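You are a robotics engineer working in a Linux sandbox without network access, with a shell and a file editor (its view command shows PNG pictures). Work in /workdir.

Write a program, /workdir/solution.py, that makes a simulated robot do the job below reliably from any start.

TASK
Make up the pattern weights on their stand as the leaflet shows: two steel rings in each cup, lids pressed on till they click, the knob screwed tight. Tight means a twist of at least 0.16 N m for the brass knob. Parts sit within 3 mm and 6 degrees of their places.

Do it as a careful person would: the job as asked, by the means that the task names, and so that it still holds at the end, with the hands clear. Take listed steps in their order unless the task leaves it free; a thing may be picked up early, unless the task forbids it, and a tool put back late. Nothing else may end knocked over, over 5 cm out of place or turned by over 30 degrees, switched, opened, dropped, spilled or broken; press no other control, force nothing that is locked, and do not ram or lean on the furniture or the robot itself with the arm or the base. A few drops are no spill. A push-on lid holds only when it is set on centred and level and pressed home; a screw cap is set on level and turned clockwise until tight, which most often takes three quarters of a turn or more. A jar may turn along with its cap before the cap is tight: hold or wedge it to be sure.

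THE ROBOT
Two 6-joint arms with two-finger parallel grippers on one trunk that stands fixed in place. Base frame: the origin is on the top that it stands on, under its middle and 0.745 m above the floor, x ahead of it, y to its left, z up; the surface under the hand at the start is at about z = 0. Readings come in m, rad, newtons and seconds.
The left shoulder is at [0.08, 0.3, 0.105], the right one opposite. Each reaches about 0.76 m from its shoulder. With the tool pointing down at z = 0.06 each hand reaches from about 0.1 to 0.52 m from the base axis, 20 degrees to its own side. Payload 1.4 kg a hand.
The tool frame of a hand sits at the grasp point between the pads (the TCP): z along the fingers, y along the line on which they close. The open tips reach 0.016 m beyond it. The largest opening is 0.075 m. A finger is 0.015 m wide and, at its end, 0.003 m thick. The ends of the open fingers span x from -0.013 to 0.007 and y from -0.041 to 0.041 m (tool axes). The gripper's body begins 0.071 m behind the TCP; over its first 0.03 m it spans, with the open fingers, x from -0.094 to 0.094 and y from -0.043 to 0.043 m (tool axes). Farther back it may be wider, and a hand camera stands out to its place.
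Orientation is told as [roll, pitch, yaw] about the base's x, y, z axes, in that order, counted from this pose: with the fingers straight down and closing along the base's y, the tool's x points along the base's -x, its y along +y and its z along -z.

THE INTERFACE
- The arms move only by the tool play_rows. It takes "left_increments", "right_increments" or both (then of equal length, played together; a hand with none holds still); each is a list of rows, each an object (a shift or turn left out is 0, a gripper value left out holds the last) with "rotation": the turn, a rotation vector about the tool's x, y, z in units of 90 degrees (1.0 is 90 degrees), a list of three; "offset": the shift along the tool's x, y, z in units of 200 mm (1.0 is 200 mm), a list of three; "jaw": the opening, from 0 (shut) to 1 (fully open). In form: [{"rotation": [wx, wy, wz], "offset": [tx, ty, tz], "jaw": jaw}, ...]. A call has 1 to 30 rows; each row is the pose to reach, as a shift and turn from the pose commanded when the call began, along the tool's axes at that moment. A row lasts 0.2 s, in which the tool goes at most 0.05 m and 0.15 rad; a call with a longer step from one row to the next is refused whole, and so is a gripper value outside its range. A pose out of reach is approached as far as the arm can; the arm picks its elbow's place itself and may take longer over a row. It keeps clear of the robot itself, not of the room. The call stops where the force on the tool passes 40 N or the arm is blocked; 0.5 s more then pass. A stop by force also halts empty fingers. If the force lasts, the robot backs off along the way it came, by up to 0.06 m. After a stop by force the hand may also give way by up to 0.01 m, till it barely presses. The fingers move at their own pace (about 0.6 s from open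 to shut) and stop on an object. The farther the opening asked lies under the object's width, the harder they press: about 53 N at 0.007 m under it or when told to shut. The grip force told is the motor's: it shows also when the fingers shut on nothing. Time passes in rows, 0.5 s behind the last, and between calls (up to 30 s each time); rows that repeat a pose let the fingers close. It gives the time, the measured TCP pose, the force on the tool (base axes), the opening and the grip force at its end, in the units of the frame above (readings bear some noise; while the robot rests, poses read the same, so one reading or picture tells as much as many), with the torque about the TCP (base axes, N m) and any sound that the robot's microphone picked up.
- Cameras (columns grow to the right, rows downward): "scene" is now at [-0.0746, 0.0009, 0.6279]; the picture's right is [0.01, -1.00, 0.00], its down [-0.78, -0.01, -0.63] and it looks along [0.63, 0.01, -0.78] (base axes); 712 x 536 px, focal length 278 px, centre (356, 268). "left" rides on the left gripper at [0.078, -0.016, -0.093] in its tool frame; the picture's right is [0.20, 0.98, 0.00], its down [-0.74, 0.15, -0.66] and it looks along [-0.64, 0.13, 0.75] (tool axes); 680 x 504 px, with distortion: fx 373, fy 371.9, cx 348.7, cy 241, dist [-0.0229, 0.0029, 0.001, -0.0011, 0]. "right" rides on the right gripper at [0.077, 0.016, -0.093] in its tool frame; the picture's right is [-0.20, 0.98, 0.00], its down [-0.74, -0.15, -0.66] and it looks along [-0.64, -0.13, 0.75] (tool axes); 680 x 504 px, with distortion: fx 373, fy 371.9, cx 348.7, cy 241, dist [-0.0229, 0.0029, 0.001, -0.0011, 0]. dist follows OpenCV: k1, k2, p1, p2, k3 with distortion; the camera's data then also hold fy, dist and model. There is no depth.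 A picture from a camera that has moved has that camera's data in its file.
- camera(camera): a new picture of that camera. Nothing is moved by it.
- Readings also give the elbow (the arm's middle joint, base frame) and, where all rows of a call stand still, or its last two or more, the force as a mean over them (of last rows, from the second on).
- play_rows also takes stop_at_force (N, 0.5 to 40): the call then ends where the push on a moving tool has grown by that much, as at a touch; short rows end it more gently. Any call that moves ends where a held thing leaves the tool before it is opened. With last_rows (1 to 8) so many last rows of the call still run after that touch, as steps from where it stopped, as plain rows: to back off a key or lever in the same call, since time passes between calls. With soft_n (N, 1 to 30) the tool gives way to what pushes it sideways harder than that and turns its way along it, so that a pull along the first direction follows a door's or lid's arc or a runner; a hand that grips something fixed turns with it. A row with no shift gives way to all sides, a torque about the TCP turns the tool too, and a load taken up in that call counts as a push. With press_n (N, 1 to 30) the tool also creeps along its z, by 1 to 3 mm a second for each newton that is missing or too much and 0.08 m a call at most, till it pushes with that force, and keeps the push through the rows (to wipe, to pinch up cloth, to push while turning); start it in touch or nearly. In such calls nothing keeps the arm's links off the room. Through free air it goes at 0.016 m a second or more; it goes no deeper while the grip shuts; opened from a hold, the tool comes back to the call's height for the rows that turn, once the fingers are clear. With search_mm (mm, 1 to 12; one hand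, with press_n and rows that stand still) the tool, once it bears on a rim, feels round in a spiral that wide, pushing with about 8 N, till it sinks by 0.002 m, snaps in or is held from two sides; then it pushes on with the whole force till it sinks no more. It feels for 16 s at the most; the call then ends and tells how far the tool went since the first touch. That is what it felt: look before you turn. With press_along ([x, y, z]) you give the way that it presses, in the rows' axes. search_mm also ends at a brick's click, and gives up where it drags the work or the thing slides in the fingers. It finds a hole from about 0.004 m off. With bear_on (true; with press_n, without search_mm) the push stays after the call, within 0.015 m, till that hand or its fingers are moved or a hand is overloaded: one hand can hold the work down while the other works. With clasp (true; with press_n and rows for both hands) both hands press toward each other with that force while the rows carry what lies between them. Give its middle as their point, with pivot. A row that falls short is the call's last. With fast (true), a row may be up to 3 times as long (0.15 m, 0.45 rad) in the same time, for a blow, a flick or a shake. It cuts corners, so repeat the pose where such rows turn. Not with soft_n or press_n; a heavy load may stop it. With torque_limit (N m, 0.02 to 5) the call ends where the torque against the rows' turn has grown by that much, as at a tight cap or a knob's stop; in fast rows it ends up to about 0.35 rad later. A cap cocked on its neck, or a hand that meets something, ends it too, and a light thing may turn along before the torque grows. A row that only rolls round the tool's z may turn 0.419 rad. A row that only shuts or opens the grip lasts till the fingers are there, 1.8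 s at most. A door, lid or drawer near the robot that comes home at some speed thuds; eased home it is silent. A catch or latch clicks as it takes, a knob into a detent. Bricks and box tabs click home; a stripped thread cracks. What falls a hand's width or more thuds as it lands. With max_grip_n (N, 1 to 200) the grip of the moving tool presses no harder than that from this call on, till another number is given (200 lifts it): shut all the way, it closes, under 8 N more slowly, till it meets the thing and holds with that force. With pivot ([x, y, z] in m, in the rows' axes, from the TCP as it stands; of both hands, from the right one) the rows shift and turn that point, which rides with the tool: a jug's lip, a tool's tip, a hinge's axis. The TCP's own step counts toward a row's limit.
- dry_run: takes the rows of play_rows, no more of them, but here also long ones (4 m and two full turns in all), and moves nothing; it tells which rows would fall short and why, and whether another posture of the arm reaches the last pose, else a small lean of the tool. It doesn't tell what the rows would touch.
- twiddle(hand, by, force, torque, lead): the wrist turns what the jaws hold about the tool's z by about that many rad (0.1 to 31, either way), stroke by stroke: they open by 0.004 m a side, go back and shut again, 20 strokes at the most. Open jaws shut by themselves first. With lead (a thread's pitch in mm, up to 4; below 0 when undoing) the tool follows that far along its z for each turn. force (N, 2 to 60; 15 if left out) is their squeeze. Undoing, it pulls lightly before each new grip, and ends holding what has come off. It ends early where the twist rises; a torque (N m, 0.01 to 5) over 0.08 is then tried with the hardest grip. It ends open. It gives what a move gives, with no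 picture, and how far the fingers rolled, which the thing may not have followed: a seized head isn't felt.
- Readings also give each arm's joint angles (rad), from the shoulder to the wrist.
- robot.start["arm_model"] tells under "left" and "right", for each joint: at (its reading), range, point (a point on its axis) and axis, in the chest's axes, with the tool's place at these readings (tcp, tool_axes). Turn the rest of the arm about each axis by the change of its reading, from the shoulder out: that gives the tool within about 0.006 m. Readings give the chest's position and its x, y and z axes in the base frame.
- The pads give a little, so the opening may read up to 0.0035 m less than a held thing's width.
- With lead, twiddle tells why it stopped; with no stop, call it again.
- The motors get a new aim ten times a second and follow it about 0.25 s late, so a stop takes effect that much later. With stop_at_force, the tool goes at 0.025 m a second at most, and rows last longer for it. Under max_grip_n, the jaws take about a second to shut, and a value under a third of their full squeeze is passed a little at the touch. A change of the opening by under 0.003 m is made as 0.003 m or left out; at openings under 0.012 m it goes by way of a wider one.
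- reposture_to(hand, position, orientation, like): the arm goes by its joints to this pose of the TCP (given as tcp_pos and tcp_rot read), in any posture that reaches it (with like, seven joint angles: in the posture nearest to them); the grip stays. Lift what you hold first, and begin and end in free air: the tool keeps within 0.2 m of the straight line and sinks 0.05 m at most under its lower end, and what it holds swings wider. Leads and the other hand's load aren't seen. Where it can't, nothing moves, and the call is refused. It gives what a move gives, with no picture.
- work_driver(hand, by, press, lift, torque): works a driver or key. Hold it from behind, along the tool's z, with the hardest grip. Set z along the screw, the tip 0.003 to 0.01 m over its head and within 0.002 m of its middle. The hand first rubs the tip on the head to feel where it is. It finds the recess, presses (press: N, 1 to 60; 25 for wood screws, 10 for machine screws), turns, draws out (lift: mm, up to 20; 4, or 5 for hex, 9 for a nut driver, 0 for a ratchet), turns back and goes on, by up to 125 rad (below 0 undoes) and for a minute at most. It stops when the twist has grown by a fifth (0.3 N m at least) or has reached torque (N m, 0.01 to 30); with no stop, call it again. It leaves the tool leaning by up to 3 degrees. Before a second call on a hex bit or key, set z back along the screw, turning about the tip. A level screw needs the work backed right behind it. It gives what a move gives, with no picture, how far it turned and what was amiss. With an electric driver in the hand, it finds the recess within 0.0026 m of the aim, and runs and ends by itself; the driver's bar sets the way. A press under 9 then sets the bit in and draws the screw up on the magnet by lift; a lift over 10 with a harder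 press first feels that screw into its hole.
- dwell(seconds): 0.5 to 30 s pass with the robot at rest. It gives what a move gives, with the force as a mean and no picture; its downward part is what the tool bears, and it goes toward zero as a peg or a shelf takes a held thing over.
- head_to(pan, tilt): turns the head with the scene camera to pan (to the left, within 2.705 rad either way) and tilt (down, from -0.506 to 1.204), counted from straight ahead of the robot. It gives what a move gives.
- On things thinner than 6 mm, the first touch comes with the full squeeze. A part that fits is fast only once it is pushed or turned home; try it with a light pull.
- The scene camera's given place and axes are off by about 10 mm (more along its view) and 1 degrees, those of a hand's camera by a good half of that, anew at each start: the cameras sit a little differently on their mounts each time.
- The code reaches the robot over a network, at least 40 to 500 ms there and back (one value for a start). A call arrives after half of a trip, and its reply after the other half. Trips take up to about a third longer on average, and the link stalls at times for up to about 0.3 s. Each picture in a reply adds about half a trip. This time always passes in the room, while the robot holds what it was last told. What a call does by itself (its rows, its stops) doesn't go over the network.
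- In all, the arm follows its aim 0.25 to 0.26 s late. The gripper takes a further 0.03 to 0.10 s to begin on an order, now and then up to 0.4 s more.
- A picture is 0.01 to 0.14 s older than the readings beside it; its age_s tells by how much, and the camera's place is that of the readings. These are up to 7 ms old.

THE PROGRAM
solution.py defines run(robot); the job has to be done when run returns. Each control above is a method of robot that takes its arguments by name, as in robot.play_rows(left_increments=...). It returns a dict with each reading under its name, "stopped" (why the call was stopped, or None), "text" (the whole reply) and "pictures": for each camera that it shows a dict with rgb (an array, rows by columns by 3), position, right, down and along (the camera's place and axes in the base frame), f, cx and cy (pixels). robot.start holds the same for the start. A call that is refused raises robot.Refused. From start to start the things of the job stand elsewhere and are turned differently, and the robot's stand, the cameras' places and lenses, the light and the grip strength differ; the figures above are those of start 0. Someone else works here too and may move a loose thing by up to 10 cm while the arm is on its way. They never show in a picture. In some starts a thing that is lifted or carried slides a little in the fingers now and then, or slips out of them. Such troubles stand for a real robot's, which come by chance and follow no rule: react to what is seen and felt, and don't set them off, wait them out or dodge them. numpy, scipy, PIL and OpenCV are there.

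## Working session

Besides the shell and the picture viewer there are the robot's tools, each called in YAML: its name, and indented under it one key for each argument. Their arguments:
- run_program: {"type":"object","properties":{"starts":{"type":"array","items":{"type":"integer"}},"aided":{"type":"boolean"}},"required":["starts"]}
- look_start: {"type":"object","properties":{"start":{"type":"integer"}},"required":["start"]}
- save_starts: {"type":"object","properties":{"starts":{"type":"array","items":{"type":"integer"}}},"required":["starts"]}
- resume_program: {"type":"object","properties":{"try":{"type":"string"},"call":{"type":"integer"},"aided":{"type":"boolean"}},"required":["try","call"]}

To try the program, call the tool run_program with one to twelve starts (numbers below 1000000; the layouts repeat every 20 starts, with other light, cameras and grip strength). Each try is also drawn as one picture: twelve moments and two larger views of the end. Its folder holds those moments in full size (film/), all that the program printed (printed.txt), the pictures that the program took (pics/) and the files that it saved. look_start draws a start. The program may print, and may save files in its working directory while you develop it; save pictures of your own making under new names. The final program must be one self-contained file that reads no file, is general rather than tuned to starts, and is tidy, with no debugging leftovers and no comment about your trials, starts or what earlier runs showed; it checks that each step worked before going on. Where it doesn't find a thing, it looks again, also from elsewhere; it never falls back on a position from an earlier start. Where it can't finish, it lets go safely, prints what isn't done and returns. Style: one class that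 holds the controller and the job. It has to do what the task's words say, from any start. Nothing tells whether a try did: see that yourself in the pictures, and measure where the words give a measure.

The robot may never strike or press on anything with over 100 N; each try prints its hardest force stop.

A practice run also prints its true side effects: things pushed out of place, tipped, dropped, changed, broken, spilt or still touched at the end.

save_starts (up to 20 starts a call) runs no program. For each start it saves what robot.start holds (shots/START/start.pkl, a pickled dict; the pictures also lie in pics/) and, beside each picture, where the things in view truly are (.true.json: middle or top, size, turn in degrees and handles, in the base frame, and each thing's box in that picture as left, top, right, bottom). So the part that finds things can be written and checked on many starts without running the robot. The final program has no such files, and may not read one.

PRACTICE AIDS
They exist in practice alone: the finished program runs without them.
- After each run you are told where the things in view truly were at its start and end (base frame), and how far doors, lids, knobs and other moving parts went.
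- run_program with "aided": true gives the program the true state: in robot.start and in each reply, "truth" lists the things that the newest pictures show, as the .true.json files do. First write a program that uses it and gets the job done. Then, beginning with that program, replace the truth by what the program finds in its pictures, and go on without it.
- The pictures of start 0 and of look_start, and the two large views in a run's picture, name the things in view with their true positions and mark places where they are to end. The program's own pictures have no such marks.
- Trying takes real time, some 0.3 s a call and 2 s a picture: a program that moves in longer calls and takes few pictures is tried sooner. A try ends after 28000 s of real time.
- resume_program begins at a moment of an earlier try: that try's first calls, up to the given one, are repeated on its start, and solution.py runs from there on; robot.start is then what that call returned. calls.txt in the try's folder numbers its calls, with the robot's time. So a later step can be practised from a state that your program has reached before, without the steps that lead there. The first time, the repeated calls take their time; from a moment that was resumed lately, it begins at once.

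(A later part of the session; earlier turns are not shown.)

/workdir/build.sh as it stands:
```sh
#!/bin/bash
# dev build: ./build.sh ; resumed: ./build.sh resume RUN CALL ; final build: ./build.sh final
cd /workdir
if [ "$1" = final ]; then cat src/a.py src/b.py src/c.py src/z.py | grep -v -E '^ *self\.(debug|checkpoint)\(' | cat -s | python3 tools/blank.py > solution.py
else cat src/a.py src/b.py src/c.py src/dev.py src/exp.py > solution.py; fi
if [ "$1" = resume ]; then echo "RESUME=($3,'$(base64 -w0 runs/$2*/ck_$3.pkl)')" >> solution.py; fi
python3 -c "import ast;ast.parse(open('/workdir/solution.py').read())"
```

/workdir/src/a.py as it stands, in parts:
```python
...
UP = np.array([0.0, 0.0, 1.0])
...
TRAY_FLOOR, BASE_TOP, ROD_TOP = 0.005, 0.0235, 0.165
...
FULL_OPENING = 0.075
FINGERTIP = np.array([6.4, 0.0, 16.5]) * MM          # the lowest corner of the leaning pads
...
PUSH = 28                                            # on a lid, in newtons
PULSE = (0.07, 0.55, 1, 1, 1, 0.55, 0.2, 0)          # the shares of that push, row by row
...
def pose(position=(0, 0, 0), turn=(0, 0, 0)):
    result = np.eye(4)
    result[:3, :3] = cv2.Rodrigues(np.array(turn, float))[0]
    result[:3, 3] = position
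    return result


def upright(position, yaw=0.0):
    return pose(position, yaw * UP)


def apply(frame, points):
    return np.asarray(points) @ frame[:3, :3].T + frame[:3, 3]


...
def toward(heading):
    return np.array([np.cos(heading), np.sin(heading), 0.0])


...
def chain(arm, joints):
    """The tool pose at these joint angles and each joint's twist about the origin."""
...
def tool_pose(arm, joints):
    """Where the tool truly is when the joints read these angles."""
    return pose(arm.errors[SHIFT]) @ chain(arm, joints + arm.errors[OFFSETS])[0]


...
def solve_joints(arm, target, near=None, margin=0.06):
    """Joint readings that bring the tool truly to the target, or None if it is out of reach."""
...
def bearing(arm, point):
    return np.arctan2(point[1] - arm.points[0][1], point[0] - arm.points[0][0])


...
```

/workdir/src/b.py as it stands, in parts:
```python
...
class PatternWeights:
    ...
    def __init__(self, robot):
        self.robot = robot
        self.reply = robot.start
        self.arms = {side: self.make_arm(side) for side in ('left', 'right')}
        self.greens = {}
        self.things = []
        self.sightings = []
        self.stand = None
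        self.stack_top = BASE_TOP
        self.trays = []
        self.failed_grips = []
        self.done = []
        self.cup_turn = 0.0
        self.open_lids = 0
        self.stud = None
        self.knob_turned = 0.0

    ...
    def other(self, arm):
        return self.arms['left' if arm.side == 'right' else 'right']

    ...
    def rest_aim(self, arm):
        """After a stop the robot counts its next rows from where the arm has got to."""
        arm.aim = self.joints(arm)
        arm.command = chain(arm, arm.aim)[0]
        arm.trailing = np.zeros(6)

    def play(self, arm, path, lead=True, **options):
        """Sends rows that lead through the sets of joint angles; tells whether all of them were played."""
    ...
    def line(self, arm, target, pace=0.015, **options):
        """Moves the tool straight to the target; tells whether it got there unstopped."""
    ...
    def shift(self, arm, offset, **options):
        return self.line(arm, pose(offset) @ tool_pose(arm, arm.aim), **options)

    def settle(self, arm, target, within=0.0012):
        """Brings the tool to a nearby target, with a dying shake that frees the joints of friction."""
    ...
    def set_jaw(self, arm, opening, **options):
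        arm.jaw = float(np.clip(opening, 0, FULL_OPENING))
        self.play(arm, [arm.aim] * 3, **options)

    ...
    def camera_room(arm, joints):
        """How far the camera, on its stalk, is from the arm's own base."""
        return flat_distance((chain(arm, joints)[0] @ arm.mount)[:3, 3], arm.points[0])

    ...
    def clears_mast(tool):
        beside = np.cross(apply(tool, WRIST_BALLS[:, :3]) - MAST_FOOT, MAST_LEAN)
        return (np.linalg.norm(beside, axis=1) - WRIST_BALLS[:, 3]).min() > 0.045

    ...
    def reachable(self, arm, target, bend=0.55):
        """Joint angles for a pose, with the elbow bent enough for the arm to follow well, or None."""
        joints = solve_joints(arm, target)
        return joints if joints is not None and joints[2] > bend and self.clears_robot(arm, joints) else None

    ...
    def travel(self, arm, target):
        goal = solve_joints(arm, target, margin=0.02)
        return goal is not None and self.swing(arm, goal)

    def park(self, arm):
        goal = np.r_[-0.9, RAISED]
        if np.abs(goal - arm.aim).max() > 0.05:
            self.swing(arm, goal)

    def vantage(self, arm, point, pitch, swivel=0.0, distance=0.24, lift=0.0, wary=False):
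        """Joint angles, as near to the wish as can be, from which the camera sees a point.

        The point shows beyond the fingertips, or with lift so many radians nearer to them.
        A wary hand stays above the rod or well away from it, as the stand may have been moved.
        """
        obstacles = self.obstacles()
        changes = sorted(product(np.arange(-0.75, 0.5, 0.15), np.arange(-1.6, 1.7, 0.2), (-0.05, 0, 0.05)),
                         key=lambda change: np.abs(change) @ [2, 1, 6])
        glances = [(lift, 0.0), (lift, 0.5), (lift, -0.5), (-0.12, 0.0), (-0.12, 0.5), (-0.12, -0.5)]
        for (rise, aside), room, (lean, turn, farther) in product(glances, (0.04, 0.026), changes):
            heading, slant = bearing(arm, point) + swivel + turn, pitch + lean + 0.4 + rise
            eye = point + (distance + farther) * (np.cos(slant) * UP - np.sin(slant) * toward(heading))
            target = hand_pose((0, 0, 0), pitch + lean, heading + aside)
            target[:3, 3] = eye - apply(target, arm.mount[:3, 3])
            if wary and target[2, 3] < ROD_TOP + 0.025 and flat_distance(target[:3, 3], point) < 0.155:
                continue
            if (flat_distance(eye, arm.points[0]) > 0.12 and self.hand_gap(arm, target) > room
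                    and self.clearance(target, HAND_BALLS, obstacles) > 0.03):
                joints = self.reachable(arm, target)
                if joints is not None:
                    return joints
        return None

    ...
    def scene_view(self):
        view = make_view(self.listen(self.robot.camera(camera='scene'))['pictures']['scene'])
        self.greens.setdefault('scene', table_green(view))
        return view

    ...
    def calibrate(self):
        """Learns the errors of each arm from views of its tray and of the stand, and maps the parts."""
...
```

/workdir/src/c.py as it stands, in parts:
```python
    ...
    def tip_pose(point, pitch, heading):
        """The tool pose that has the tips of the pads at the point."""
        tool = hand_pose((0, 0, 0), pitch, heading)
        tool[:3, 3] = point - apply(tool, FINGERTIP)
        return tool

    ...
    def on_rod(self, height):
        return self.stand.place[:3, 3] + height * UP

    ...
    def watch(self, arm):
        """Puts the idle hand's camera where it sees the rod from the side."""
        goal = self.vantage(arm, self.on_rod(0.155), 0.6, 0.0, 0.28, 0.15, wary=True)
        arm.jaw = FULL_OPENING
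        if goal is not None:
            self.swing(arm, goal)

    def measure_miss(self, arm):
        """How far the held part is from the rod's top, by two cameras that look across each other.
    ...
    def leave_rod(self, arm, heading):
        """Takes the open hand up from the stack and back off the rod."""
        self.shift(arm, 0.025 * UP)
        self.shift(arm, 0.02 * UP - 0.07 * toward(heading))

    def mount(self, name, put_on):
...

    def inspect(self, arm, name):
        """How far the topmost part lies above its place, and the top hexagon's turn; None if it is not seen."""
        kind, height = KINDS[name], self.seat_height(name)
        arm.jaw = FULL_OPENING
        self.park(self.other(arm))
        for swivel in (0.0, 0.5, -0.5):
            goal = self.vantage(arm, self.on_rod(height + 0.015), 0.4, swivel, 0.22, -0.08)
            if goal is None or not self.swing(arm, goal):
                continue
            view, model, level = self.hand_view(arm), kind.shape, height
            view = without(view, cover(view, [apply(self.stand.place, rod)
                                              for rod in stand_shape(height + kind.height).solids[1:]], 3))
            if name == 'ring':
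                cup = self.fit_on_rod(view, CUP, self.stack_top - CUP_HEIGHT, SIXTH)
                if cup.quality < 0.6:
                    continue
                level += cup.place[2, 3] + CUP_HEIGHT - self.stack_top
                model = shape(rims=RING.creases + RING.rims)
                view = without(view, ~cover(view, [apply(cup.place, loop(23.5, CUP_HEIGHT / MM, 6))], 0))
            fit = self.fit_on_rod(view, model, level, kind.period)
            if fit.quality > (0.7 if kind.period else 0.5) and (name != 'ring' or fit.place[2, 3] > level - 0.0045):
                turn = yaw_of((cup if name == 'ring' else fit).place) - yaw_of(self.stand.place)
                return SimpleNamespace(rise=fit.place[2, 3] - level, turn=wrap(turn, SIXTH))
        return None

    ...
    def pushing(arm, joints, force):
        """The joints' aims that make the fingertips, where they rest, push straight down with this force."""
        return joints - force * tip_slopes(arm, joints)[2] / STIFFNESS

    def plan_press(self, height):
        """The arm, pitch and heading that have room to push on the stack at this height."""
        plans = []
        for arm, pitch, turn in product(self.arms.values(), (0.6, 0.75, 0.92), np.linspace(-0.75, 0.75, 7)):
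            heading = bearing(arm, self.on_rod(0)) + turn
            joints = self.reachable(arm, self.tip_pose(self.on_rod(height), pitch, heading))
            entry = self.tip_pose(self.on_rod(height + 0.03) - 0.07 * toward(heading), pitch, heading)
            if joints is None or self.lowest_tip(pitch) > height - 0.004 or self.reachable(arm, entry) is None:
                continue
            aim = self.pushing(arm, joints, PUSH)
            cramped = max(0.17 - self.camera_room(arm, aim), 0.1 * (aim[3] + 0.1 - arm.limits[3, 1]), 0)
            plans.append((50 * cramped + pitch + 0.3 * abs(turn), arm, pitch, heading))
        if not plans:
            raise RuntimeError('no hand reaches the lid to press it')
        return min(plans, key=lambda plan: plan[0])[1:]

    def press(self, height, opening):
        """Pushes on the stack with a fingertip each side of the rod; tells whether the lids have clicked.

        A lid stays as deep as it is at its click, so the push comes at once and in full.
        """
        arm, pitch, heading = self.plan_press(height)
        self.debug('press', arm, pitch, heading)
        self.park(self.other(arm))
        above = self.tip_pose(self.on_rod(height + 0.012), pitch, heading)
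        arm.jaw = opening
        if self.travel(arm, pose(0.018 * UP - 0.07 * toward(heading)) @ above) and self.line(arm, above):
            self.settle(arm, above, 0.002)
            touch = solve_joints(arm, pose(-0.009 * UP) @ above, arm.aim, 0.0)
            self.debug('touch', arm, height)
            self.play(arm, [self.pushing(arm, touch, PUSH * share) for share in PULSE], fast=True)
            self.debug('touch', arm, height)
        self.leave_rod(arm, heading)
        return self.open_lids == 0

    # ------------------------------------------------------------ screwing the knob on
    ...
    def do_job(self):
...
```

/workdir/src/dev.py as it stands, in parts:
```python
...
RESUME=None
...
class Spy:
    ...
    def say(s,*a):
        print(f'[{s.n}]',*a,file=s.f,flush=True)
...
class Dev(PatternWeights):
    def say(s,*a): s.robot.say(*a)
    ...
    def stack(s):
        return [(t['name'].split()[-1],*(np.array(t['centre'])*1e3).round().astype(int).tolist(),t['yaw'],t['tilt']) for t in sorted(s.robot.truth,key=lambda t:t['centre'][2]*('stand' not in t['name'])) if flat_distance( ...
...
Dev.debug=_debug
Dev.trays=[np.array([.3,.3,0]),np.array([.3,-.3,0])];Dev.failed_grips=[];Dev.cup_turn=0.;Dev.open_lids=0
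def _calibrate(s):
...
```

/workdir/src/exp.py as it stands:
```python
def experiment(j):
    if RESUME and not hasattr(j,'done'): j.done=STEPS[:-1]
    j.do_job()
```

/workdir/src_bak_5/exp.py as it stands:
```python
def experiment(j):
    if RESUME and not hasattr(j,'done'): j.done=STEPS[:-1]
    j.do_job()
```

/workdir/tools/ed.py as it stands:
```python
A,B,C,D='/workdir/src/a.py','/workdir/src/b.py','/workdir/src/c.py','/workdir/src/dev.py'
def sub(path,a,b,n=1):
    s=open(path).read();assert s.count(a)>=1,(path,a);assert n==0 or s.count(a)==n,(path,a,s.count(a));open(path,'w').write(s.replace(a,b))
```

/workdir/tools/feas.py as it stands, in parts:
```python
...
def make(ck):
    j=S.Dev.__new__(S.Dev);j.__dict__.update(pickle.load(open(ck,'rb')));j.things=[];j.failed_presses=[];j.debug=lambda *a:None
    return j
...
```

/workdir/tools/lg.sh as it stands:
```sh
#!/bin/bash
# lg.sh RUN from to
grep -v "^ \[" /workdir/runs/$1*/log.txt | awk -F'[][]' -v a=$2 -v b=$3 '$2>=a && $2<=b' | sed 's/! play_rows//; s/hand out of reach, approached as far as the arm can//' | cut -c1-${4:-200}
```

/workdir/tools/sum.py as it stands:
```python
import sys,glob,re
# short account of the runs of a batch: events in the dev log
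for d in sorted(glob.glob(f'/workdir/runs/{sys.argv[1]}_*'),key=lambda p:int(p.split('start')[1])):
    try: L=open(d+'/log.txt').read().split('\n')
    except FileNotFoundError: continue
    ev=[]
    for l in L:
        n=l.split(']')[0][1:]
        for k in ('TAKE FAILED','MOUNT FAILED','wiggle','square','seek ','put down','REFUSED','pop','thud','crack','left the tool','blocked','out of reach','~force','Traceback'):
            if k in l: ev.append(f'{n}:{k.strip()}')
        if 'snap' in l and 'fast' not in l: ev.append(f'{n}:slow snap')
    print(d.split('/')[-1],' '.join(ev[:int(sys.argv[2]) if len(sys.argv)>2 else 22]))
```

```bash
cd /workdir && python3 - <<'E'
import sys; sys.path.insert(0,'tools')
from ed import *
sub(B,"""        The point shows beyond the fingertips, or with lift so many radians nearer to them.
""","""        The point shows beyond the fingertips, or with lift so many radians nearer to them;
        where there is no room for that, it shows off to one side or farther up the picture.
""")
sub(B,"""        self.failed_grips = []
""","""        self.failed_grips = []
        self.failed_presses = []
""")
sub(D,"Dev.failed_grips=[];","Dev.failed_grips=[];Dev.failed_presses=[];")
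sub(C,'''        """Takes the open hand up from the stack and back off the rod."""
        self.shift(arm, 0.025 * UP)
        self.shift(arm, 0.02 * UP - 0.07 * toward(heading))
''','''        """Takes the open hand up from the stack and back off the rod, or over its top where the mast is near."""
        self.shift(arm, 0.025 * UP)
        tool, away = tool_pose(arm, arm.aim), 0.02 * UP - 0.07 * toward(heading)
        if not self.clears_mast(pose(away) @ tool):
            away = max(ROD_TOP + 0.03 - apply(tool, FINGERTIP)[2], 0.02) * UP
        self.shift(arm, away)
''')
sub(C,'''        """The arm, pitch and heading that have room to push on the stack at this height."""
        plans = []
        for arm, pitch, turn in product(self.arms.values(), (0.6, 0.75, 0.92), np.linspace(-0.75, 0.75, 7)):
''','''        """The arm, pitch and heading that have room to push on the stack at this height, untried ones first."""
        plans = []
        for arm, pitch, turn in product(self.arms.values(), (0.6, 0.75, 0.92), np.linspace(-1, 1, 9)):
''')
sub(C,'''            plans.append((50 * cramped + pitch + 0.3 * abs(turn), arm, pitch, heading))
''','''            failures = sum(abs(heading - tried) < 0.3 for tried in self.failed_presses)
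            plans.append((50 * cramped + pitch + 0.3 * abs(turn) + failures, arm, pitch, heading))
''')
sub(C,'''        if self.travel(arm, pose(0.018 * UP - 0.07 * toward(heading)) @ above) and self.line(arm, above):
            self.settle(arm, above, 0.002)
            touch = solve_joints(arm, pose(-0.009 * UP) @ above, arm.aim, 0.0)
            self.debug('touch', arm, height)
            self.play(arm, [self.pushing(arm, touch, PUSH * share) for share in PULSE], fast=True)
            self.debug('touch', arm, height)
        self.leave_rod(arm, heading)
        return self.open_lids == 0
''','''        if self.travel(arm, pose(0.018 * UP - 0.07 * toward(heading)) @ above):
            if self.line(arm, above):
                self.settle(arm, above, 0.002)
                touch = solve_joints(arm, pose(-0.009 * UP) @ above, arm.aim, 0.0)
                self.debug('touch', arm, height)
                self.play(arm, [self.pushing(arm, touch, PUSH * share) for share in PULSE], fast=True)
                self.debug('touch', arm, height)
            self.leave_rod(arm, heading)
        if self.open_lids:
            self.failed_presses.append(heading)
        return self.open_lids == 0
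''')
sub(C,'''        arm.jaw = FULL_OPENING
        self.park(self.other(arm))
        for swivel in (0.0, 0.5, -0.5):
            goal = self.vantage(arm, self.on_rod(height + 0.015), 0.4, swivel, 0.22, -0.08)
''','''        for arm, swivel in ((first, 0.0), (first, 0.5), (first, -0.5), (self.other(first), 0.0)):
            arm.jaw = FULL_OPENING
            self.park(self.other(arm))
            goal = self.vantage(arm, self.on_rod(height + 0.015), 0.4, swivel, 0.22, -0.08)
''')
sub(C,"    def inspect(self, arm, name):","    def inspect(self, first, name):")
E
./build.sh; cat > /tmp/pp.py <<'E'
import sys;sys.path.insert(0,'/workdir/tools')
from feas import *
j=make('/workdir/runs/054_start106/ck_53.pkl')
for x,y in ((.15,-.03),(.186,-.028),(.2,0),(.22,-.03),(.25,-.02),(.25,.09)):
    j.stand.place=upright([x,y,0],-1.57);j.failed_presses=[]
    for k in range(4):
        a,p,hd=j.plan_press(.058);q=j.reachable(a,j.tip_pose(j.on_rod(.058),p,hd));aim=j.pushing(a,q,PUSH)
        print(x,y,a.side,p,'%.2f'%(hd-bearing(a,j.on_rod(0))),'room %.3f'%j.camera_room(a,aim),'q',np.round(aim*100),j.clears_mast(chain(a,aim)[0]));j.failed_presses.append(hd)
E
python3 /tmp/pp.py
```

```text
0.15 -0.03 left 0.92 -1.00 room 0.209 q [  95.   16.  222.   79.   95. -115.] True
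0.15 -0.03 right 0.92 1.00 room 0.201 q [  82.    4.  231.   90.   99. -142.] True
0.15 -0.03 left 0.92 -1.00 room 0.209 q [  95.   16.  222.   79.   95. -115.] True
0.15 -0.03 right 0.92 1.00 room 0.201 q [  82.    4.  231.   90.   99. -142.] True
0.186 -0.028 left 0.92 -1.00 room 0.216 q [  86.   19.  219.   79.   95. -114.] True
0.186 -0.028 right 0.92 1.00 room 0.209 q [  74.    9.  227.   87.  100. -137.] True
0.186 -0.028 left 0.92 -1.00 room 0.216 q [  86.   19.  219.   79.   95. -114.] True
0.186 -0.028 right 0.92 1.00 room 0.209 q [  74.    9.  227.   87.  100. -137.] True
0.2 0 left 0.92 -1.00 room 0.202 q [  77.   12.  225.   80.   95. -118.] True
0.2 0 right 0.92 1.00 room 0.230 q [  78.   20.  217.   85.  100. -131.] True
0.2 0 left 0.92 -1.00 room 0.202 q [  77.   12.  225.   80.   95. -118.] True
0.2 0 right 0.92 1.00 room 0.230 q [  78.   20.  217.   85.  100. -131.] True
0.22 -0.03 left 0.92 -1.00 room 0.228 q [  79.   25.  213.   78.   95. -112.] True
0.22 -0.03 right 0.92 1.00 room 0.217 q [  66.   14.  223.   86.  100. -133.] True
0.22 -0.03 right 0.92 -0.75 room 0.158 q [131.  -5. 247.  63. 209.  72.] True
0.22 -0.03 left 0.92 -1.00 room 0.228 q [  79.   25.  213.   78.   95. -112.] True
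0.25 -0.02 left 0.92 -0.75 room 0.172 q [ 75.  12. 233.  59. 101. -74.] True
0.25 -0.02 right 0.92 -0.75 room 0.178 q [123.   6. 239.  61. 209.  70.] True
0.25 -0.02 right 0.92 1.00 room 0.233 q [  63.   23.  215.   84.  100. -128.] True
0.25 -0.02 left 0.92 -0.75 room 0.172 q [ 75.  12. 233.  59. 101. -74.] True
0.25 0.09 right 0.92 0.00 room 0.169 q [109.  26. 231.  45. 157. -10.] True
0.25 0.09 right 0.92 -0.50 room 0.210 q [125.  33. 219.  50. 193.  34.] True
0.25 0.09 right 0.92 0.50 room 0.204 q [ 93.  34. 218.  54. 121. -54.] True
0.25 0.09 left 0.92 -1.00 room 0.173 q [  40.   -4.  238.   87.   94. -129.] True
```

```bash
cd /workdir && python3 - <<'E'
import sys; sys.path.insert(0,'tools')
from ed import *
sub(C,'''        if self.open_lids:
            self.failed_presses.append(heading)
''','''        self.failed_presses = self.failed_presses + [heading] if self.open_lids else []
''')
E
./build.sh; time python3 tools/feas.py 0.45,0.49 -0.05,0.02 & python3 tools/feas.py 0.45,0.49 0.09,0.15; wait
```

```text
0.45 -0.05 -1.57 press58:l0.92/0.0/c0
0.45 0.09 -1.57 press58:r0.92/0.0/c0
0.45 -0.05 -1.3 press58:l0.92/0.0/c0
0.45 0.02 -1.57 press58:l0.92/0.0/c0
0.45 0.09 -1.3 press58:r0.92/0.0/c0
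0.45 0.02 -1.3 press58:l0.92/0.0/c0
0.45 0.15 -1.57 swap:ring swap:pincushion swap:knob press58:r0.92/0.0/c0
0.49 -0.05 -1.57 press58:l0.92/0.0/c0
0.45 0.15 -1.3 swap:ring swap:pincushion swap:knob press58:r0.92/0.0/c0
0.49 -0.05 -1.3 press58:l0.92/0.0/c0
0.49 0.09 -1.57 swap:pincushion swap:knob press58:l0.92/0.0/c0
0.49 0.02 -1.57 press58:l0.92/0.0/c0
0.49 0.09 -1.3 swap:pincushion swap:knob press58:l0.92/0.0/c0
0.49 0.02 -1.3 press58:l0.92/0.0/c0
0.49 0.15 -1.57 swap:ring swap:pincushion swap:knob press58:l0.92/0.0/c0
0.49 0.15 -1.3 swap:ring swap:pincushion swap:knob press58:l0.92/0.0/c0
real	0m11.122s
user	0m10.961s
sys	0m0.044s
```

```bash
cd /workdir && cat > src/exp_drag.py <<'E'
DRAG={(.324,.078):-.1,(.341,.146):-.095,(.338,.108):-.085,(.248,-.024):-.095,(.288,-.018):-.09,(.328,-.024):-.1,(.395,.078):.08,(.392,-.048):.08,(.378,.081):.06,(.333,.073):-.07}
def experiment(j):
    if RESUME: return j.do_job()
    j2=Dev(j.robot)
    c=[t for t in j.robot.truth if 'stand' in t['name']][0]['centre'][:2]
    dx=DRAG[min(DRAG,key=lambda k:np.hypot(k[0]-c[0],k[1]-c[1]))]
    j.calibrate()
    goal=np.array([c[0]+dx*1.05,c[1],0])-j.on_rod(0)
    done=False
    for turn,arm in product((0,.3,-.3,.6,-.6,.9,-.9),j.arms.values()):
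        h=bearing(arm,j.on_rod(0))+turn
        g=j.tip_pose(j.on_rod(.062)+.003*toward(h),.92,h);e=pose(.02*UP-.06*toward(h))@g
        if not done and all(j.reachable(arm,T) is not None for T in (g,e,pose(goal)@g,pose(goal/2)@g)):
            arm.jaw=.05;j.travel(arm,e);j.line(arm,g);j.set_jaw(arm,0.,max_grip_n=45);j.line(arm,pose(goal)@g,.006);j.set_jaw(arm,.05)
            j.stand.place=pose(goal)@j.stand.place;j.leave_rod(arm,h);arm.jaw=FULL_OPENING;j.park(arm);done=True
    j.scene_view();j.say('DRAGGED',done,j.stack())
    j2.reply=j.reply;j.robot.j=j2
    for a in j2.arms.values(): j2.rest_aim(a)
    j2.do_job()
E
cp src/exp_drag.py src/exp.py; ./build.sh; grep -n "class Dev" -A3 src/dev.py | head; grep -n "def _calibrate" -A4 src/dev.py; grep -n "Dev.trays" src/dev.py
```

```text
31:class Dev(PatternWeights):
32-    def say(s,*a): s.robot.say(*a)
33-    def find_mount(s,arm,view):
34-        super().find_mount(arm,view);s.say('mount',arm.side,arm.errors[9:]*1e3)
89:def _calibrate(s):
90-    if s.stand: return
91-    PatternWeights.calibrate(s);s.report();s.checkpoint('calibrated')
92-Dev.calibrate=_calibrate
93-def _settle(s,arm,T,*a):
88:Dev.trays=[np.array([.3,.3,0]),np.array([.3,-.3,0])];Dev.failed_grips=[];Dev.failed_presses=[];Dev.cup_turn=0.;Dev.open_lids=0
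```

run_program:
  starts: [2,13,12,6,3,14,0,16,15,10]
  aided: true

```text
start 2: the program ran to its end; ended at 2405 s after 805 calls; force stops 0; side effects: none; picture: runs/056_start2/film.png
truly, at the start (base frame, m): weight stand middle [0.324, 0.078, 0.083], turned -85.0 degrees; weight cup middle [0.236, 0.266, 0.018], turned -91.0 degrees; steel ring middle [0.295, -0.104, 0.009], turned -103.0 degrees; steel ring middle [0.388, -0.125, 0.009], turned -103.0 degrees; steel ring middle [0.279, -0.174, 0.009], turned -103.0 degrees; steel ring middle [0.372, -0.195, 0.009], turned -103.0 degrees; weight cup middle [0.238, 0.358, 0.018], turned -91.0 degrees; steel ring middle [0.263, -0.244, 0.009], turned -103.0 degrees; steel ring middle [0.356, -0.265, 0.009], turned -103.0 degrees; ring pincushion middle [0.34, -0.333, 0.018], turned -103.0 degrees; weight lid middle [0.338, 0.356, 0.012], turned -91.0 degrees; weight lid middle [0.336, 0.264, 0.012], turned -91.0 degrees; weight lid middle [0.34, 0.448, 0.012], turned -91.0 degrees; brass knob middle [0.248, -0.312, 0.015], turned -103.0 degrees; ring tray middle [0.32, -0.217, 0.007], turned -103.0 degrees; cup tray middle [0.288, 0.357, 0.007], turned -91.0 degrees
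truly, at the end (base frame, m): weight stand middle [0.257, 0.088, 0.083], turned -61.0 degrees; weight cup middle [0.257, 0.088, 0.037], turned -61.0 degrees; weight cup middle [0.257, 0.088, 0.072], turned 178.0 degrees; weight cup middle [0.257, 0.089, 0.106], turned 178.0 degrees; ring pincushion middle [0.257, 0.089, 0.14], turned -34.0 degrees; weight lid middle [0.257, 0.088, 0.052], turned 178.0 degrees; weight lid middle [0.257, 0.088, 0.086], turned -121.0 degrees; weight lid middle [0.257, 0.089, 0.121], turned 178.0 degrees; brass knob middle [0.257, 0.088, 0.165], turned -7.0 degrees; cup tray middle [0.288, 0.357, 0.007], turned -91.0 degrees; ring tray middle [0.321, -0.217, 0.007], turned -103.0 degrees

start 13: the program ran to its end; ended at 2051 s after 678 calls; force stops 0; side effects: none; picture: runs/056_start13/film.png
truly, at the start (base frame, m): weight stand middle [0.341, 0.146, 0.083], turned -94.0 degrees; weight cup middle [0.302, 0.33, 0.018], turned -93.0 degrees; steel ring middle [0.32, -0.053, 0.009], turned -101.0 degrees; steel ring middle [0.414, -0.071, 0.009], turned -101.0 degrees; steel ring middle [0.307, -0.124, 0.009], turned -101.0 degrees; steel ring middle [0.4, -0.142, 0.009], turned -101.0 degrees; weight cup middle [0.307, 0.422, 0.018], turned -93.0 degrees; steel ring middle [0.293, -0.195, 0.009], turned -101.0 degrees; steel ring middle [0.387, -0.212, 0.009], turned -101.0 degrees; ring pincushion middle [0.374, -0.28, 0.018], turned -101.0 degrees; weight lid middle [0.407, 0.417, 0.012], turned -93.0 degrees; weight lid middle [0.402, 0.325, 0.012], turned -93.0 degrees; weight lid middle [0.411, 0.509, 0.012], turned -93.0 degrees; brass knob middle [0.281, -0.262, 0.015], turned -101.0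 degrees; cup tray middle [0.357, 0.419, 0.007], turned -93.0 degrees; ring tray middle [0.35, -0.166, 0.007], turned -101.0 degrees
truly, at the end (base frame, m): weight stand middle [0.287, 0.135, 0.083], turned -100.0 degrees; weight cup middle [0.287, 0.136, 0.037], turned -159.0 degrees; weight cup middle [0.288, 0.136, 0.072], turned -160.0 degrees; weight cup middle [0.287, 0.135, 0.106], turned -98.0 degrees; ring pincushion middle [0.287, 0.136, 0.14], turned -30.0 degrees; weight lid middle [0.287, 0.136, 0.052], turned -160.0 degrees; weight lid middle [0.288, 0.136, 0.086], turned -99.0 degrees; weight lid middle [0.287, 0.135, 0.121], turned -159.0 degrees; brass knob middle [0.287, 0.135, 0.165], turned -18.0 degrees; cup tray middle [0.357, 0.419, 0.007], turned -93.0 degrees; ring tray middle [0.35, -0.165, 0.007], turned -101.0 degrees

start 12: the program ran to its end; ended at 1884 s after 710 calls; force stops 0; side effects: none; picture: runs/056_start12/film.png
truly, at the start (base frame, m): weight stand middle [0.338, 0.108, 0.083], turned -90.0 degrees; weight cup middle [0.322, 0.354, 0.018], turned -98.0 degrees; steel ring middle [0.281, -0.051, 0.009], turned -90.0 degrees; steel ring middle [0.376, -0.052, 0.009], turned -90.0 degrees; steel ring middle [0.281, -0.123, 0.009], turned -90.0 degrees; steel ring middle [0.376, -0.124, 0.009], turned -90.0 degrees; weight cup middle [0.335, 0.445, 0.018], turned -98.0 degrees; steel ring middle [0.28, -0.195, 0.009], turned -90.0 degrees; steel ring middle [0.375, -0.196, 0.009], turned -90.0 degrees; ring pincushion middle [0.375, -0.265, 0.018], turned -90.0 degrees; weight lid middle [0.434, 0.431, 0.012], turned -98.0 degrees; weight lid middle [0.421, 0.34, 0.012], turned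 -98.0 degrees; weight lid middle [0.447, 0.522, 0.012], turned -98.0 degrees; brass knob middle [0.28, -0.264, 0.015], turned -90.0 degrees; cup tray middle [0.384, 0.438, 0.007], turned -98.0 degrees; ring tray middle [0.331, -0.157, 0.007], turned -90.0 degrees
truly, at the end (base frame, m): weight stand middle [0.324, 0.151, 0.083], turned -59.0 degrees; weight cup middle [0.324, 0.15, 0.037], turned -118.0 degrees; weight cup middle [0.324, 0.15, 0.072], turned -179.0 degrees; weight cup middle [0.325, 0.151, 0.106], turned -179.0 degrees; ring pincushion middle [0.325, 0.151, 0.142], turned -34.0 degrees; weight lid middle [0.324, 0.15, 0.052], turned -179.0 degrees; weight lid middle [0.324, 0.15, 0.086], turned -118.0 degrees; weight lid middle [0.324, 0.151, 0.122], turned -179.0 degrees; brass knob middle [0.324, 0.151, 0.165], turned -20.0 degrees; cup tray middle [0.384, 0.438, 0.007], turned -98.0 degrees; ring tray middle [0.331, -0.157, 0.007], turned -90.0 degrees

start 6: the program ran to its end; ended at 1830 s after 665 calls; force stops 0; side effects: none; picture: runs/056_start6/film.png
truly, at the start (base frame, m): weight stand middle [0.248, -0.024, 0.083], turned -94.0 degrees; weight cup middle [0.198, 0.165, 0.018], turned -94.0 degrees; steel ring middle [0.234, -0.193, 0.009], turned -99.0 degrees; steel ring middle [0.328, -0.209, 0.009], turned -99.0 degrees; weight cup middle [0.212, 0.349, 0.018], turned -94.0 degrees; steel ring middle [0.223, -0.264, 0.009], turned -99.0 degrees; steel ring middle [0.317, -0.28, 0.009], turned -99.0 degrees; weight cup middle [0.205, 0.257, 0.018], turned -94.0 degrees; steel ring middle [0.211, -0.335, 0.009], turned -99.0 degrees; steel ring middle [0.305, -0.351, 0.009], turned -99.0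 degrees; ring pincushion middle [0.294, -0.419, 0.018], turned -99.0 degrees; weight lid middle [0.305, 0.249, 0.012], turned -94.0 degrees; weight lid middle [0.298, 0.158, 0.012], turned -94.0 degrees; weight lid middle [0.312, 0.341, 0.012], turned -94.0 degrees; ring tray middle [0.267, -0.305, 0.007], turned -99.0 degrees; cup tray middle [0.255, 0.253, 0.007], turned -94.0 degrees
truly, at the end (base frame, m): weight stand middle [0.185, -0.012, 0.083], turned -79.0 degrees; weight cup middle [0.185, -0.013, 0.037], turned -139.0 degrees; weight cup middle [0.184, -0.012, 0.072], turned -78.0 degrees; weight cup middle [0.184, -0.012, 0.106], turned 162.0 degrees; ring pincushion middle [0.184, -0.013, 0.14], turned -6.0 degrees; weight lid middle [0.185, -0.013, 0.052], turned -138.0 degrees; weight lid middle [0.184, -0.012, 0.086], turned -138.0 degrees; weight lid middle [0.184, -0.012, 0.121], turned -138.0 degrees; brass knob middle [0.185, -0.012, 0.165], turned 51.0 degrees; ring tray middle [0.267, -0.305, 0.007], turned -99.0 degrees; cup tray middle [0.255, 0.253, 0.007], turned -94.0 degrees

start 3: the program ran to its end; ended at 1882 s after 662 calls; force stops 0; side effects: none; picture: runs/056_start3/film.png
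truly, at the start (base frame, m): weight stand middle [0.288, -0.018, 0.083], turned -95.0 degrees; weight cup middle [0.26, 0.169, 0.018], turned -91.0 degrees; steel ring middle [0.263, -0.229, 0.009], turned -86.0 degrees; steel ring middle [0.357, -0.222, 0.009], turned -86.0 degrees; weight cup middle [0.264, 0.353, 0.018], turned -91.0 degrees; steel ring middle [0.268, -0.301, 0.009], turned -86.0 degrees; steel ring middle [0.363, -0.293, 0.009], turned -86.0 degrees; weight cup middle [0.262, 0.261, 0.018], turned -91.0 degrees; steel ring middle [0.274, -0.372, 0.009], turned -86.0 degrees; steel ring middle [0.368, -0.365, 0.009], turned -86.0 degrees; ring pincushion middle [0.374, -0.434, 0.018], turned -86.0 degrees; weight lid middle [0.362, 0.258, 0.012], turned -91.0 degrees; weight lid middle [0.36, 0.166, 0.012], turned -91.0 degrees; weight lid middle [0.364, 0.35, 0.012], turned -91.0 degrees; ring tray middle [0.32, -0.33, 0.007], turned -86.0 degrees; cup tray middle [0.312, 0.26, 0.007], turned -91.0 degrees
truly, at the end (base frame, m): weight stand middle [0.304, -0.006, 0.083], turned -76.0 degrees; weight cup middle [0.304, -0.005, 0.037], turned -135.0 degrees; weight cup middle [0.304, -0.006, 0.072], turned 164.0 degrees; weight cup middle [0.304, -0.006, 0.106], turned -75.0 degrees; ring pincushion middle [0.305, -0.006, 0.14], turned -12.0 degrees; weight lid middle [0.304, -0.005, 0.052], turned -136.0 degrees; weight lid middle [0.304, -0.006, 0.086], turned -135.0 degrees; weight lid middle [0.304, -0.006, 0.121], turned -135.0 degrees; brass knob middle [0.304, -0.006, 0.165], turned -2.0 degrees; ring tray middle [0.321, -0.33, 0.007], turned -86.0 degrees; cup tray middle [0.312, 0.26, 0.007], turned -91.0 degrees

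start 14: the program ran to its end; ended at 1615 s after 617 calls; force stops 0; side effects: none; picture: runs/056_start14/film.png
truly, at the start (base frame, m): weight stand middle [0.328, -0.024, 0.083], turned -74.0 degrees; weight cup middle [0.258, 0.169, 0.018], turned -93.0 degrees; steel ring middle [0.274, -0.22, 0.009], turned -94.0 degrees; steel ring middle [0.369, -0.226, 0.009], turned -94.0 degrees; weight cup middle [0.266, 0.353, 0.018], turned -93.0 degrees; steel ring middle [0.27, -0.292, 0.009], turned -94.0 degrees; steel ring middle [0.365, -0.298, 0.009], turned -94.0 degrees; weight cup middle [0.262, 0.261, 0.018], turned -93.0 degrees; steel ring middle [0.265, -0.364, 0.009], turned -94.0 degrees; steel ring middle [0.36, -0.37, 0.009], turned -94.0 degrees; ring pincushion middle [0.356, -0.438, 0.018], turned -94.0 degrees; weight lid middle [0.362, 0.256, 0.012], turned -93.0 degrees; weight lid middle [0.358, 0.164, 0.012], turned -93.0 degrees; weight lid middle [0.366, 0.348, 0.012], turned -93.0 degrees; ring tray middle [0.318, -0.328, 0.007], turned -94.0 degrees; cup tray middle [0.312, 0.258, 0.007], turned -93.0 degrees
truly, at the end (base frame, m): weight stand middle [0.259, -0.008, 0.083], turned -68.0 degrees; weight cup middle [0.259, -0.007, 0.037], turned -128.0 degrees; weight cup middle [0.258, -0.007, 0.072], turned 172.0 degrees; weight cup middle [0.259, -0.008, 0.106], turned -67.0 degrees; ring pincushion middle [0.258, -0.008, 0.14], turned -13.0 degrees; weight lid middle [0.259, -0.007, 0.052], turned -128.0 degrees; weight lid middle [0.258, -0.007, 0.086], turned -127.0 degrees; weight lid middle [0.259, -0.008, 0.121], turned -127.0 degrees; brass knob middle [0.259, -0.008, 0.165], turned 17.0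 degrees; ring tray middle [0.318, -0.328, 0.007], turned -94.0 degrees; cup tray middle [0.312, 0.258, 0.007], turned -93.0 degrees

start 0: the program ran to its end; ended at 1632 s after 660 calls; force stops 0; side effects: none; picture: runs/056_start0/film.png
truly, at the start (base frame, m): weight stand middle [0.395, 0.078, 0.083], turned -102.0 degrees; weight cup middle [0.3, 0.301, 0.018], turned -101.0 degrees; steel ring middle [0.324, -0.131, 0.009], turned -91.0 degrees; steel ring middle [0.419, -0.133, 0.009], turned -91.0 degrees; weight cup middle [0.333, 0.482, 0.018], turned -101.0 degrees; steel ring middle [0.323, -0.203, 0.009], turned -91.0 degrees; steel ring middle [0.418, -0.205, 0.009], turned -91.0 degrees; weight cup middle [0.316, 0.391, 0.018], turned -101.0 degrees; steel ring middle [0.322, -0.275, 0.009], turned -91.0 degrees; steel ring middle [0.417, -0.277, 0.009], turned -91.0 degrees; ring pincushion middle [0.415, -0.346, 0.018], turned -91.0 degrees; weight lid middle [0.415, 0.373, 0.012], turned -101.0 degrees; weight lid middle [0.398, 0.282, 0.012], turned -101.0 degrees; weight lid middle [0.431, 0.463, 0.012], turned -101.0 degrees; brass knob middle [0.32, -0.344, 0.015], turned -91.0 degrees; ring tray middle [0.372, -0.237, 0.007], turned -91.0 degrees
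truly, at the end (base frame, m): weight stand middle [0.439, 0.056, 0.083], turned -72.0 degrees; weight cup middle [0.439, 0.057, 0.037], turned 168.0 degrees; weight cup middle [0.44, 0.056, 0.072], turned 168.0 degrees; weight cup middle [0.44, 0.055, 0.106], turned 168.0 degrees; ring pincushion middle [0.439, 0.055, 0.14], turned -40.0 degrees; weight lid middle [0.439, 0.057, 0.052], turned 168.0 degrees; weight lid middle [0.44, 0.056, 0.086], turned -132.0 degrees; weight lid middle [0.44, 0.055, 0.121], turned 168.0 degrees; brass knob middle [0.309, -0.33, 0.015], turned -76.0 degrees; cup tray middle [0.365, 0.382, 0.007], turned -101.0 degrees; ring tray middle [0.372, -0.237, 0.007], turned -91.0 degrees
Not done: knob (the stand could not be measured).

start 16: the program ran to its end; ended at 1806 s after 678 calls; force stops 0; side effects: none; picture: runs/056_start16/film.png
truly, at the start (base frame, m): weight stand middle [0.392, -0.048, 0.083], turned -92.0 degrees; weight cup middle [0.277, 0.17, 0.018], turned -107.0 degrees; steel ring middle [0.321, -0.227, 0.009], turned -97.0 degrees; steel ring middle [0.416, -0.239, 0.009], turned -97.0 degrees; weight cup middle [0.331, 0.345, 0.018], turned -107.0 degrees; steel ring middle [0.313, -0.299, 0.009], turned -97.0 degrees; steel ring middle [0.407, -0.31, 0.009], turned -97.0 degrees; weight cup middle [0.304, 0.257, 0.018], turned -107.0 degrees; steel ring middle [0.304, -0.37, 0.009], turned -97.0 degrees; steel ring middle [0.398, -0.382, 0.009], turned -97.0 degrees; ring pincushion middle [0.39, -0.45, 0.018], turned -97.0 degrees; weight lid middle [0.4, 0.228, 0.012], turned -107.0 degrees; weight lid middle [0.373, 0.14, 0.012], turned -107.0 degrees; weight lid middle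 [0.427, 0.316, 0.012], turned -107.0 degrees; brass knob middle [0.295, -0.439, 0.015], turned -97.0 degrees; cup tray middle [0.352, 0.243, 0.007], turned -107.0 degrees
truly, at the end (base frame, m): weight stand middle [0.43, -0.065, 0.083], turned -68.0 degrees; weight cup middle [0.43, -0.066, 0.037], turned -129.0 degrees; weight cup middle [0.43, -0.065, 0.072], turned -128.0 degrees; weight cup middle [0.431, -0.065, 0.106], turned 172.0 degrees; ring pincushion middle [0.43, -0.065, 0.14], turned -40.0 degrees; weight lid middle [0.43, -0.066, 0.052], turned 171.0 degrees; weight lid middle [0.43, -0.065, 0.086], turned -128.0 degrees; weight lid middle [0.431, -0.065, 0.121], turned -127.0 degrees; brass knob middle [0.43, -0.065, 0.165], turned -35.0 degrees; ring tray middle [0.358, -0.338, 0.007], turned -97.0 degrees; cup tray middle [0.352, 0.243, 0.007], turned -107.0 degrees

start 15: the program ran to its end; ended at 1633 s after 616 calls; force stops 0; side effects: none; picture: runs/056_start15/film.png
truly, at the start (base frame, m): weight stand middle [0.378, 0.081, 0.083], turned -93.0 degrees; weight cup middle [0.298, 0.271, 0.018], turned -91.0 degrees; steel ring middle [0.272, -0.144, 0.009], turned -71.0 degrees; steel ring middle [0.362, -0.113, 0.009], turned -71.0 degrees; weight cup middle [0.302, 0.455, 0.018], turned -91.0 degrees; steel ring middle [0.295, -0.212, 0.009], turned -71.0 degrees; steel ring middle [0.385, -0.182, 0.009], turned -71.0 degrees; weight cup middle [0.3, 0.363, 0.018], turned -91.0 degrees; steel ring middle [0.319, -0.281, 0.009], turned -71.0 degrees; steel ring middle [0.409, -0.25, 0.009], turned -71.0 degrees; ring pincushion middle [0.431, -0.315, 0.018], turned -71.0 degrees; weight lid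 middle [0.4, 0.362, 0.012], turned -91.0 degrees; weight lid middle [0.398, 0.27, 0.012], turned -91.0 degrees; weight lid middle [0.402, 0.454, 0.012], turned -91.0 degrees; brass knob middle [0.341, -0.346, 0.015], turned -71.0 degrees; cup tray middle [0.35, 0.363, 0.007], turned -91.0 degrees
truly, at the end (base frame, m): weight stand middle [0.413, 0.067, 0.083], turned -72.0 degrees; weight cup middle [0.413, 0.066, 0.037], turned -73.0 degrees; weight cup middle [0.413, 0.067, 0.072], turned 168.0 degrees; weight cup middle [0.413, 0.067, 0.106], turned 168.0 degrees; ring pincushion middle [0.412, 0.067, 0.14], turned -23.0 degrees; weight lid middle [0.413, 0.066, 0.052], turned -133.0 degrees; weight lid middle [0.413, 0.067, 0.086], turned -132.0 degrees; weight lid middle [0.413, 0.067, 0.121], turned -133.0 degrees; brass knob middle [0.413, 0.067, 0.165], turned -25.0 degrees; cup tray middle [0.35, 0.363, 0.007], turned -91.0 degrees; ring tray middle [0.353, -0.227, 0.007], turned -71.0 degrees

start 10: the program ran to its end; ended at 1686 s after 617 calls; force stops 0; side effects: none; picture: runs/056_start10/film.png
truly, at the start (base frame, m): weight stand middle [0.333, 0.073, 0.083], turned -92.0 degrees; weight cup middle [0.29, 0.289, 0.018], turned -73.0 degrees; steel ring middle [0.296, -0.096, 0.009], turned -101.0 degrees; steel ring middle [0.389, -0.114, 0.009], turned -101.0 degrees; weight cup middle [0.237, 0.465, 0.018], turned -73.0 degrees; steel ring middle [0.283, -0.167, 0.009], turned -101.0 degrees; steel ring middle [0.376, -0.184, 0.009], turned -101.0 degrees; weight cup middle [0.264, 0.377, 0.018], turned -73.0 degrees; steel ring middle [0.269, -0.237, 0.009], turned -101.0 degrees; steel ring middle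 [0.363, -0.255, 0.009], turned -101.0 degrees; ring pincushion middle [0.35, -0.323, 0.018], turned -101.0 degrees; weight lid middle [0.36, 0.405, 0.012], turned -73.0 degrees; weight lid middle [0.386, 0.317, 0.012], turned -73.0 degrees; weight lid middle [0.333, 0.494, 0.012], turned -73.0 degrees; brass knob middle [0.257, -0.305, 0.015], turned -101.0 degrees; ring tray middle [0.326, -0.208, 0.007], turned -101.0 degrees
truly, at the end (base frame, m): weight stand middle [0.284, 0.093, 0.083], turned -67.0 degrees; weight cup middle [0.285, 0.093, 0.037], turned -67.0 degrees; weight cup middle [0.284, 0.094, 0.072], turned 173.0 degrees; weight cup middle [0.284, 0.093, 0.106], turned 174.0 degrees; ring pincushion middle [0.285, 0.093, 0.14], turned -35.0 degrees; weight lid middle [0.285, 0.093, 0.052], turned -128.0 degrees; weight lid middle [0.284, 0.094, 0.086], turned -127.0 degrees; weight lid middle [0.284, 0.093, 0.121], turned -126.0 degrees; brass knob middle [0.284, 0.093, 0.165], turned -2.0 degrees; cup tray middle [0.312, 0.391, 0.007], turned -73.0 degrees; ring tray middle [0.326, -0.208, 0.007], turned -101.0 degrees
```

```bash
cd /workdir; python3 tools/sum.py 056 2>&1 | cut -c1-400; grep -h DRAGGED runs/056*/log.txt | cut -c1-100; tools/lg.sh 056_start0 590 670 200 | head -90
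```

```text
056_start0 54:~force 166:wiggle 481:wiggle 582:left the tool 582:TAKE FAILED 586:seek 615:MOUNT FAILED 635:MOUNT FAILED 653:Traceback 656:put down
056_start2 49:left the tool 96:TAKE FAILED 100:seek 181:left the tool 181:TAKE FAILED 185:seek 202:left the tool 202:MOUNT FAILED 205:seek 274:square 276:out of reach 277:out of reach 282:square 349:TAKE FAILED 352:seek 368:thud 368:left the tool 368:MOUNT FAILED 371:seek 407:wiggle 447:wiggle 488:square
056_start3 116:wiggle 212:MOUNT FAILED 411:wiggle 649:left the tool 654:left the tool
056_start6 37:out of reach 143:left the tool 143:TAKE FAILED 147:seek 656:left the tool
056_start10 
056_start12 227:square 384:square 534:square 544:square 556:square 572:slow snap
056_start13 56:~force 673:out of reach
056_start14 
056_start15 50:~force
056_start16 52:~force 199:wiggle
[59] DRAGGED True []
[56] DRAGGED True []
[62] DRAGGED True []
[62] DRAGGED True []
[55] DRAGGED True []
[56] DRAGGED True []
[58] DRAGGED True []
[54] DRAGGED True []
[57] DRAGGED True []
[57] DRAGGED True []
[592]  parts 
[594]    fetch knob right [ 320.2 -330.7    2.4] 0.7 21
[598]   hover knob q 0.84 [-2.  -1.1  1.2] blend [-0.8 -0.8 -0.2]
[601]   settle 2 [ 0.3 -0.3 -0.3]
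[602]   hover knob q 0.92 [-0.2 -0.1  4.4] blend [2.4 0.4 2.3]
[602]   placed [ 316.5 -332.1    7.2] minus true [ 3.5 -3.1]
[603]   settle 1 [-0.3  0.6 -0.7]
[604]   grip lag (fwd,left,up) [-0.6  0.4 -1.8] tip z 10.4 [0.5, -0.5, 0.8]
[613]   settle 3 [ 0.3  0.2 -1.7]
[615]   view right q 0.85/40 0.67/46 d [-1.7 -0.4  9.6] stand [1.9 1.9 1.6] tilt 6.4
[615]   view left q 0.00/0 0.89/120 d [-444.   -54.5 -164.8] stand [ 1.3 -1.3 -0.2] tilt 0.0
[615]   aim [-0.8  0.2  9.4] bias [1.5 1.2 2.1] in_hand [ 6.4  0.5 18.4] true [('stand', 439, 56, 83, -72.0, 0)] [('knob', 439, 57, 184, -49.0, 1)]
[615]   settle 0 [-2.3 -1.2 -3.3]
[615]    MOUNT FAILED None 0.0274 [('stand', 439, 56, 83, -72.0, 0), ('cup', 439, 57, 37, 168.0, 0), ('lid', 439, 57, 52, 168.0, 0), ('cup', 440, 56, 72, 168.0, 0), ('lid', 440, 56, 86, -132.0, 0), ('
[635]    MOUNT FAILED None 0.027 [('stand', 439, 56, 83, -72.0, 0), ('cup', 439, 57, 37, 168.0, 0), ('lid', 439, 57, 52, 168.0, 0), ('cup', 440, 56, 72, 168.0, 0), ('lid', 440, 56, 86, -132.0, 0), ('c
[653]    Traceback (most recent call last):
[656]    put down [ 316.5 -332.1    7.2] [-3.  -2.1 -2. ]
[660] end 1632.3 1222.5961239337921
```

```bash
cd /workdir && sed -n '613,660p' runs/056_start0/calls.txt | grep camera | tr '\n' ' '; ls runs/056_start0/pics | grep png | tail -16 | tr '\n' ' '; grep -A12 "Traceback" runs/056_start0/log.txt | cut -c1-150; python3 - <<'E'
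import cv2,glob,numpy as np
f=sorted(glob.glob('/workdir/runs/056_start0/pics/*.png'))[-15:-3]
ims=[cv2.resize(cv2.imread(x),(400,300)) for x in f]
for x,im in zip(f,ims): cv2.putText(im,x.split('/')[-1],(5,20),0,.6,(0,0,255),2)
cv2.imwrite('/workdir/my/t.png',np.vstack([np.hstack(ims[i:i+4]) for i in (0,4,8)]))
E
```

```text
614 1526.0 s camera 615 1526.3 s camera 622 1542.6 s camera 624 1548.6 s camera 627 1554.9 s camera 630 1562.5 s camera 633 1567.3 s camera 636 1574.2 s camera 639 1581.6 s camera 641 1586.5 s camera 644 1594.1 s camera 647 1600.6 s camera 650 1608.5 s camera 653 1615.1 s camera 654 1616.5 s camera 663_right.png 675_right.png 676_left.png 684_scene.png 686_left.png 689_scene.png 692_left.png 695_left.png 698_scene.png 701_left.png 703_scene.png 706_left.png 709_scene.png 712_left.png 715_scene.png 716_scene.png [653]    Traceback (most recent call last):
  File "solution.py", line 1736, in do_job
    self.screw_knob()
    ~~~~~~~~~~~~~~~^^
  File "solution.py", line 1671, in screw_knob
    arm = self.mount('knob', self.start_knob)
  File "solution.py", line 1457, in mount
    self.seek_stand(self.other(arm))
    ~~~~~~~~~~~~~~~^^^^^^^^^^^^^^^^^
  File "solution.py", line 1088, in seek_stand
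    fit = self.view_stand(arm, 0.45, swivel, 1)[1]
          ~~~~~~~~~~~~~~~^^^^^^^^^^^^^^^^^^^^^^
  File "solution.py", line 923, in view_stand
```

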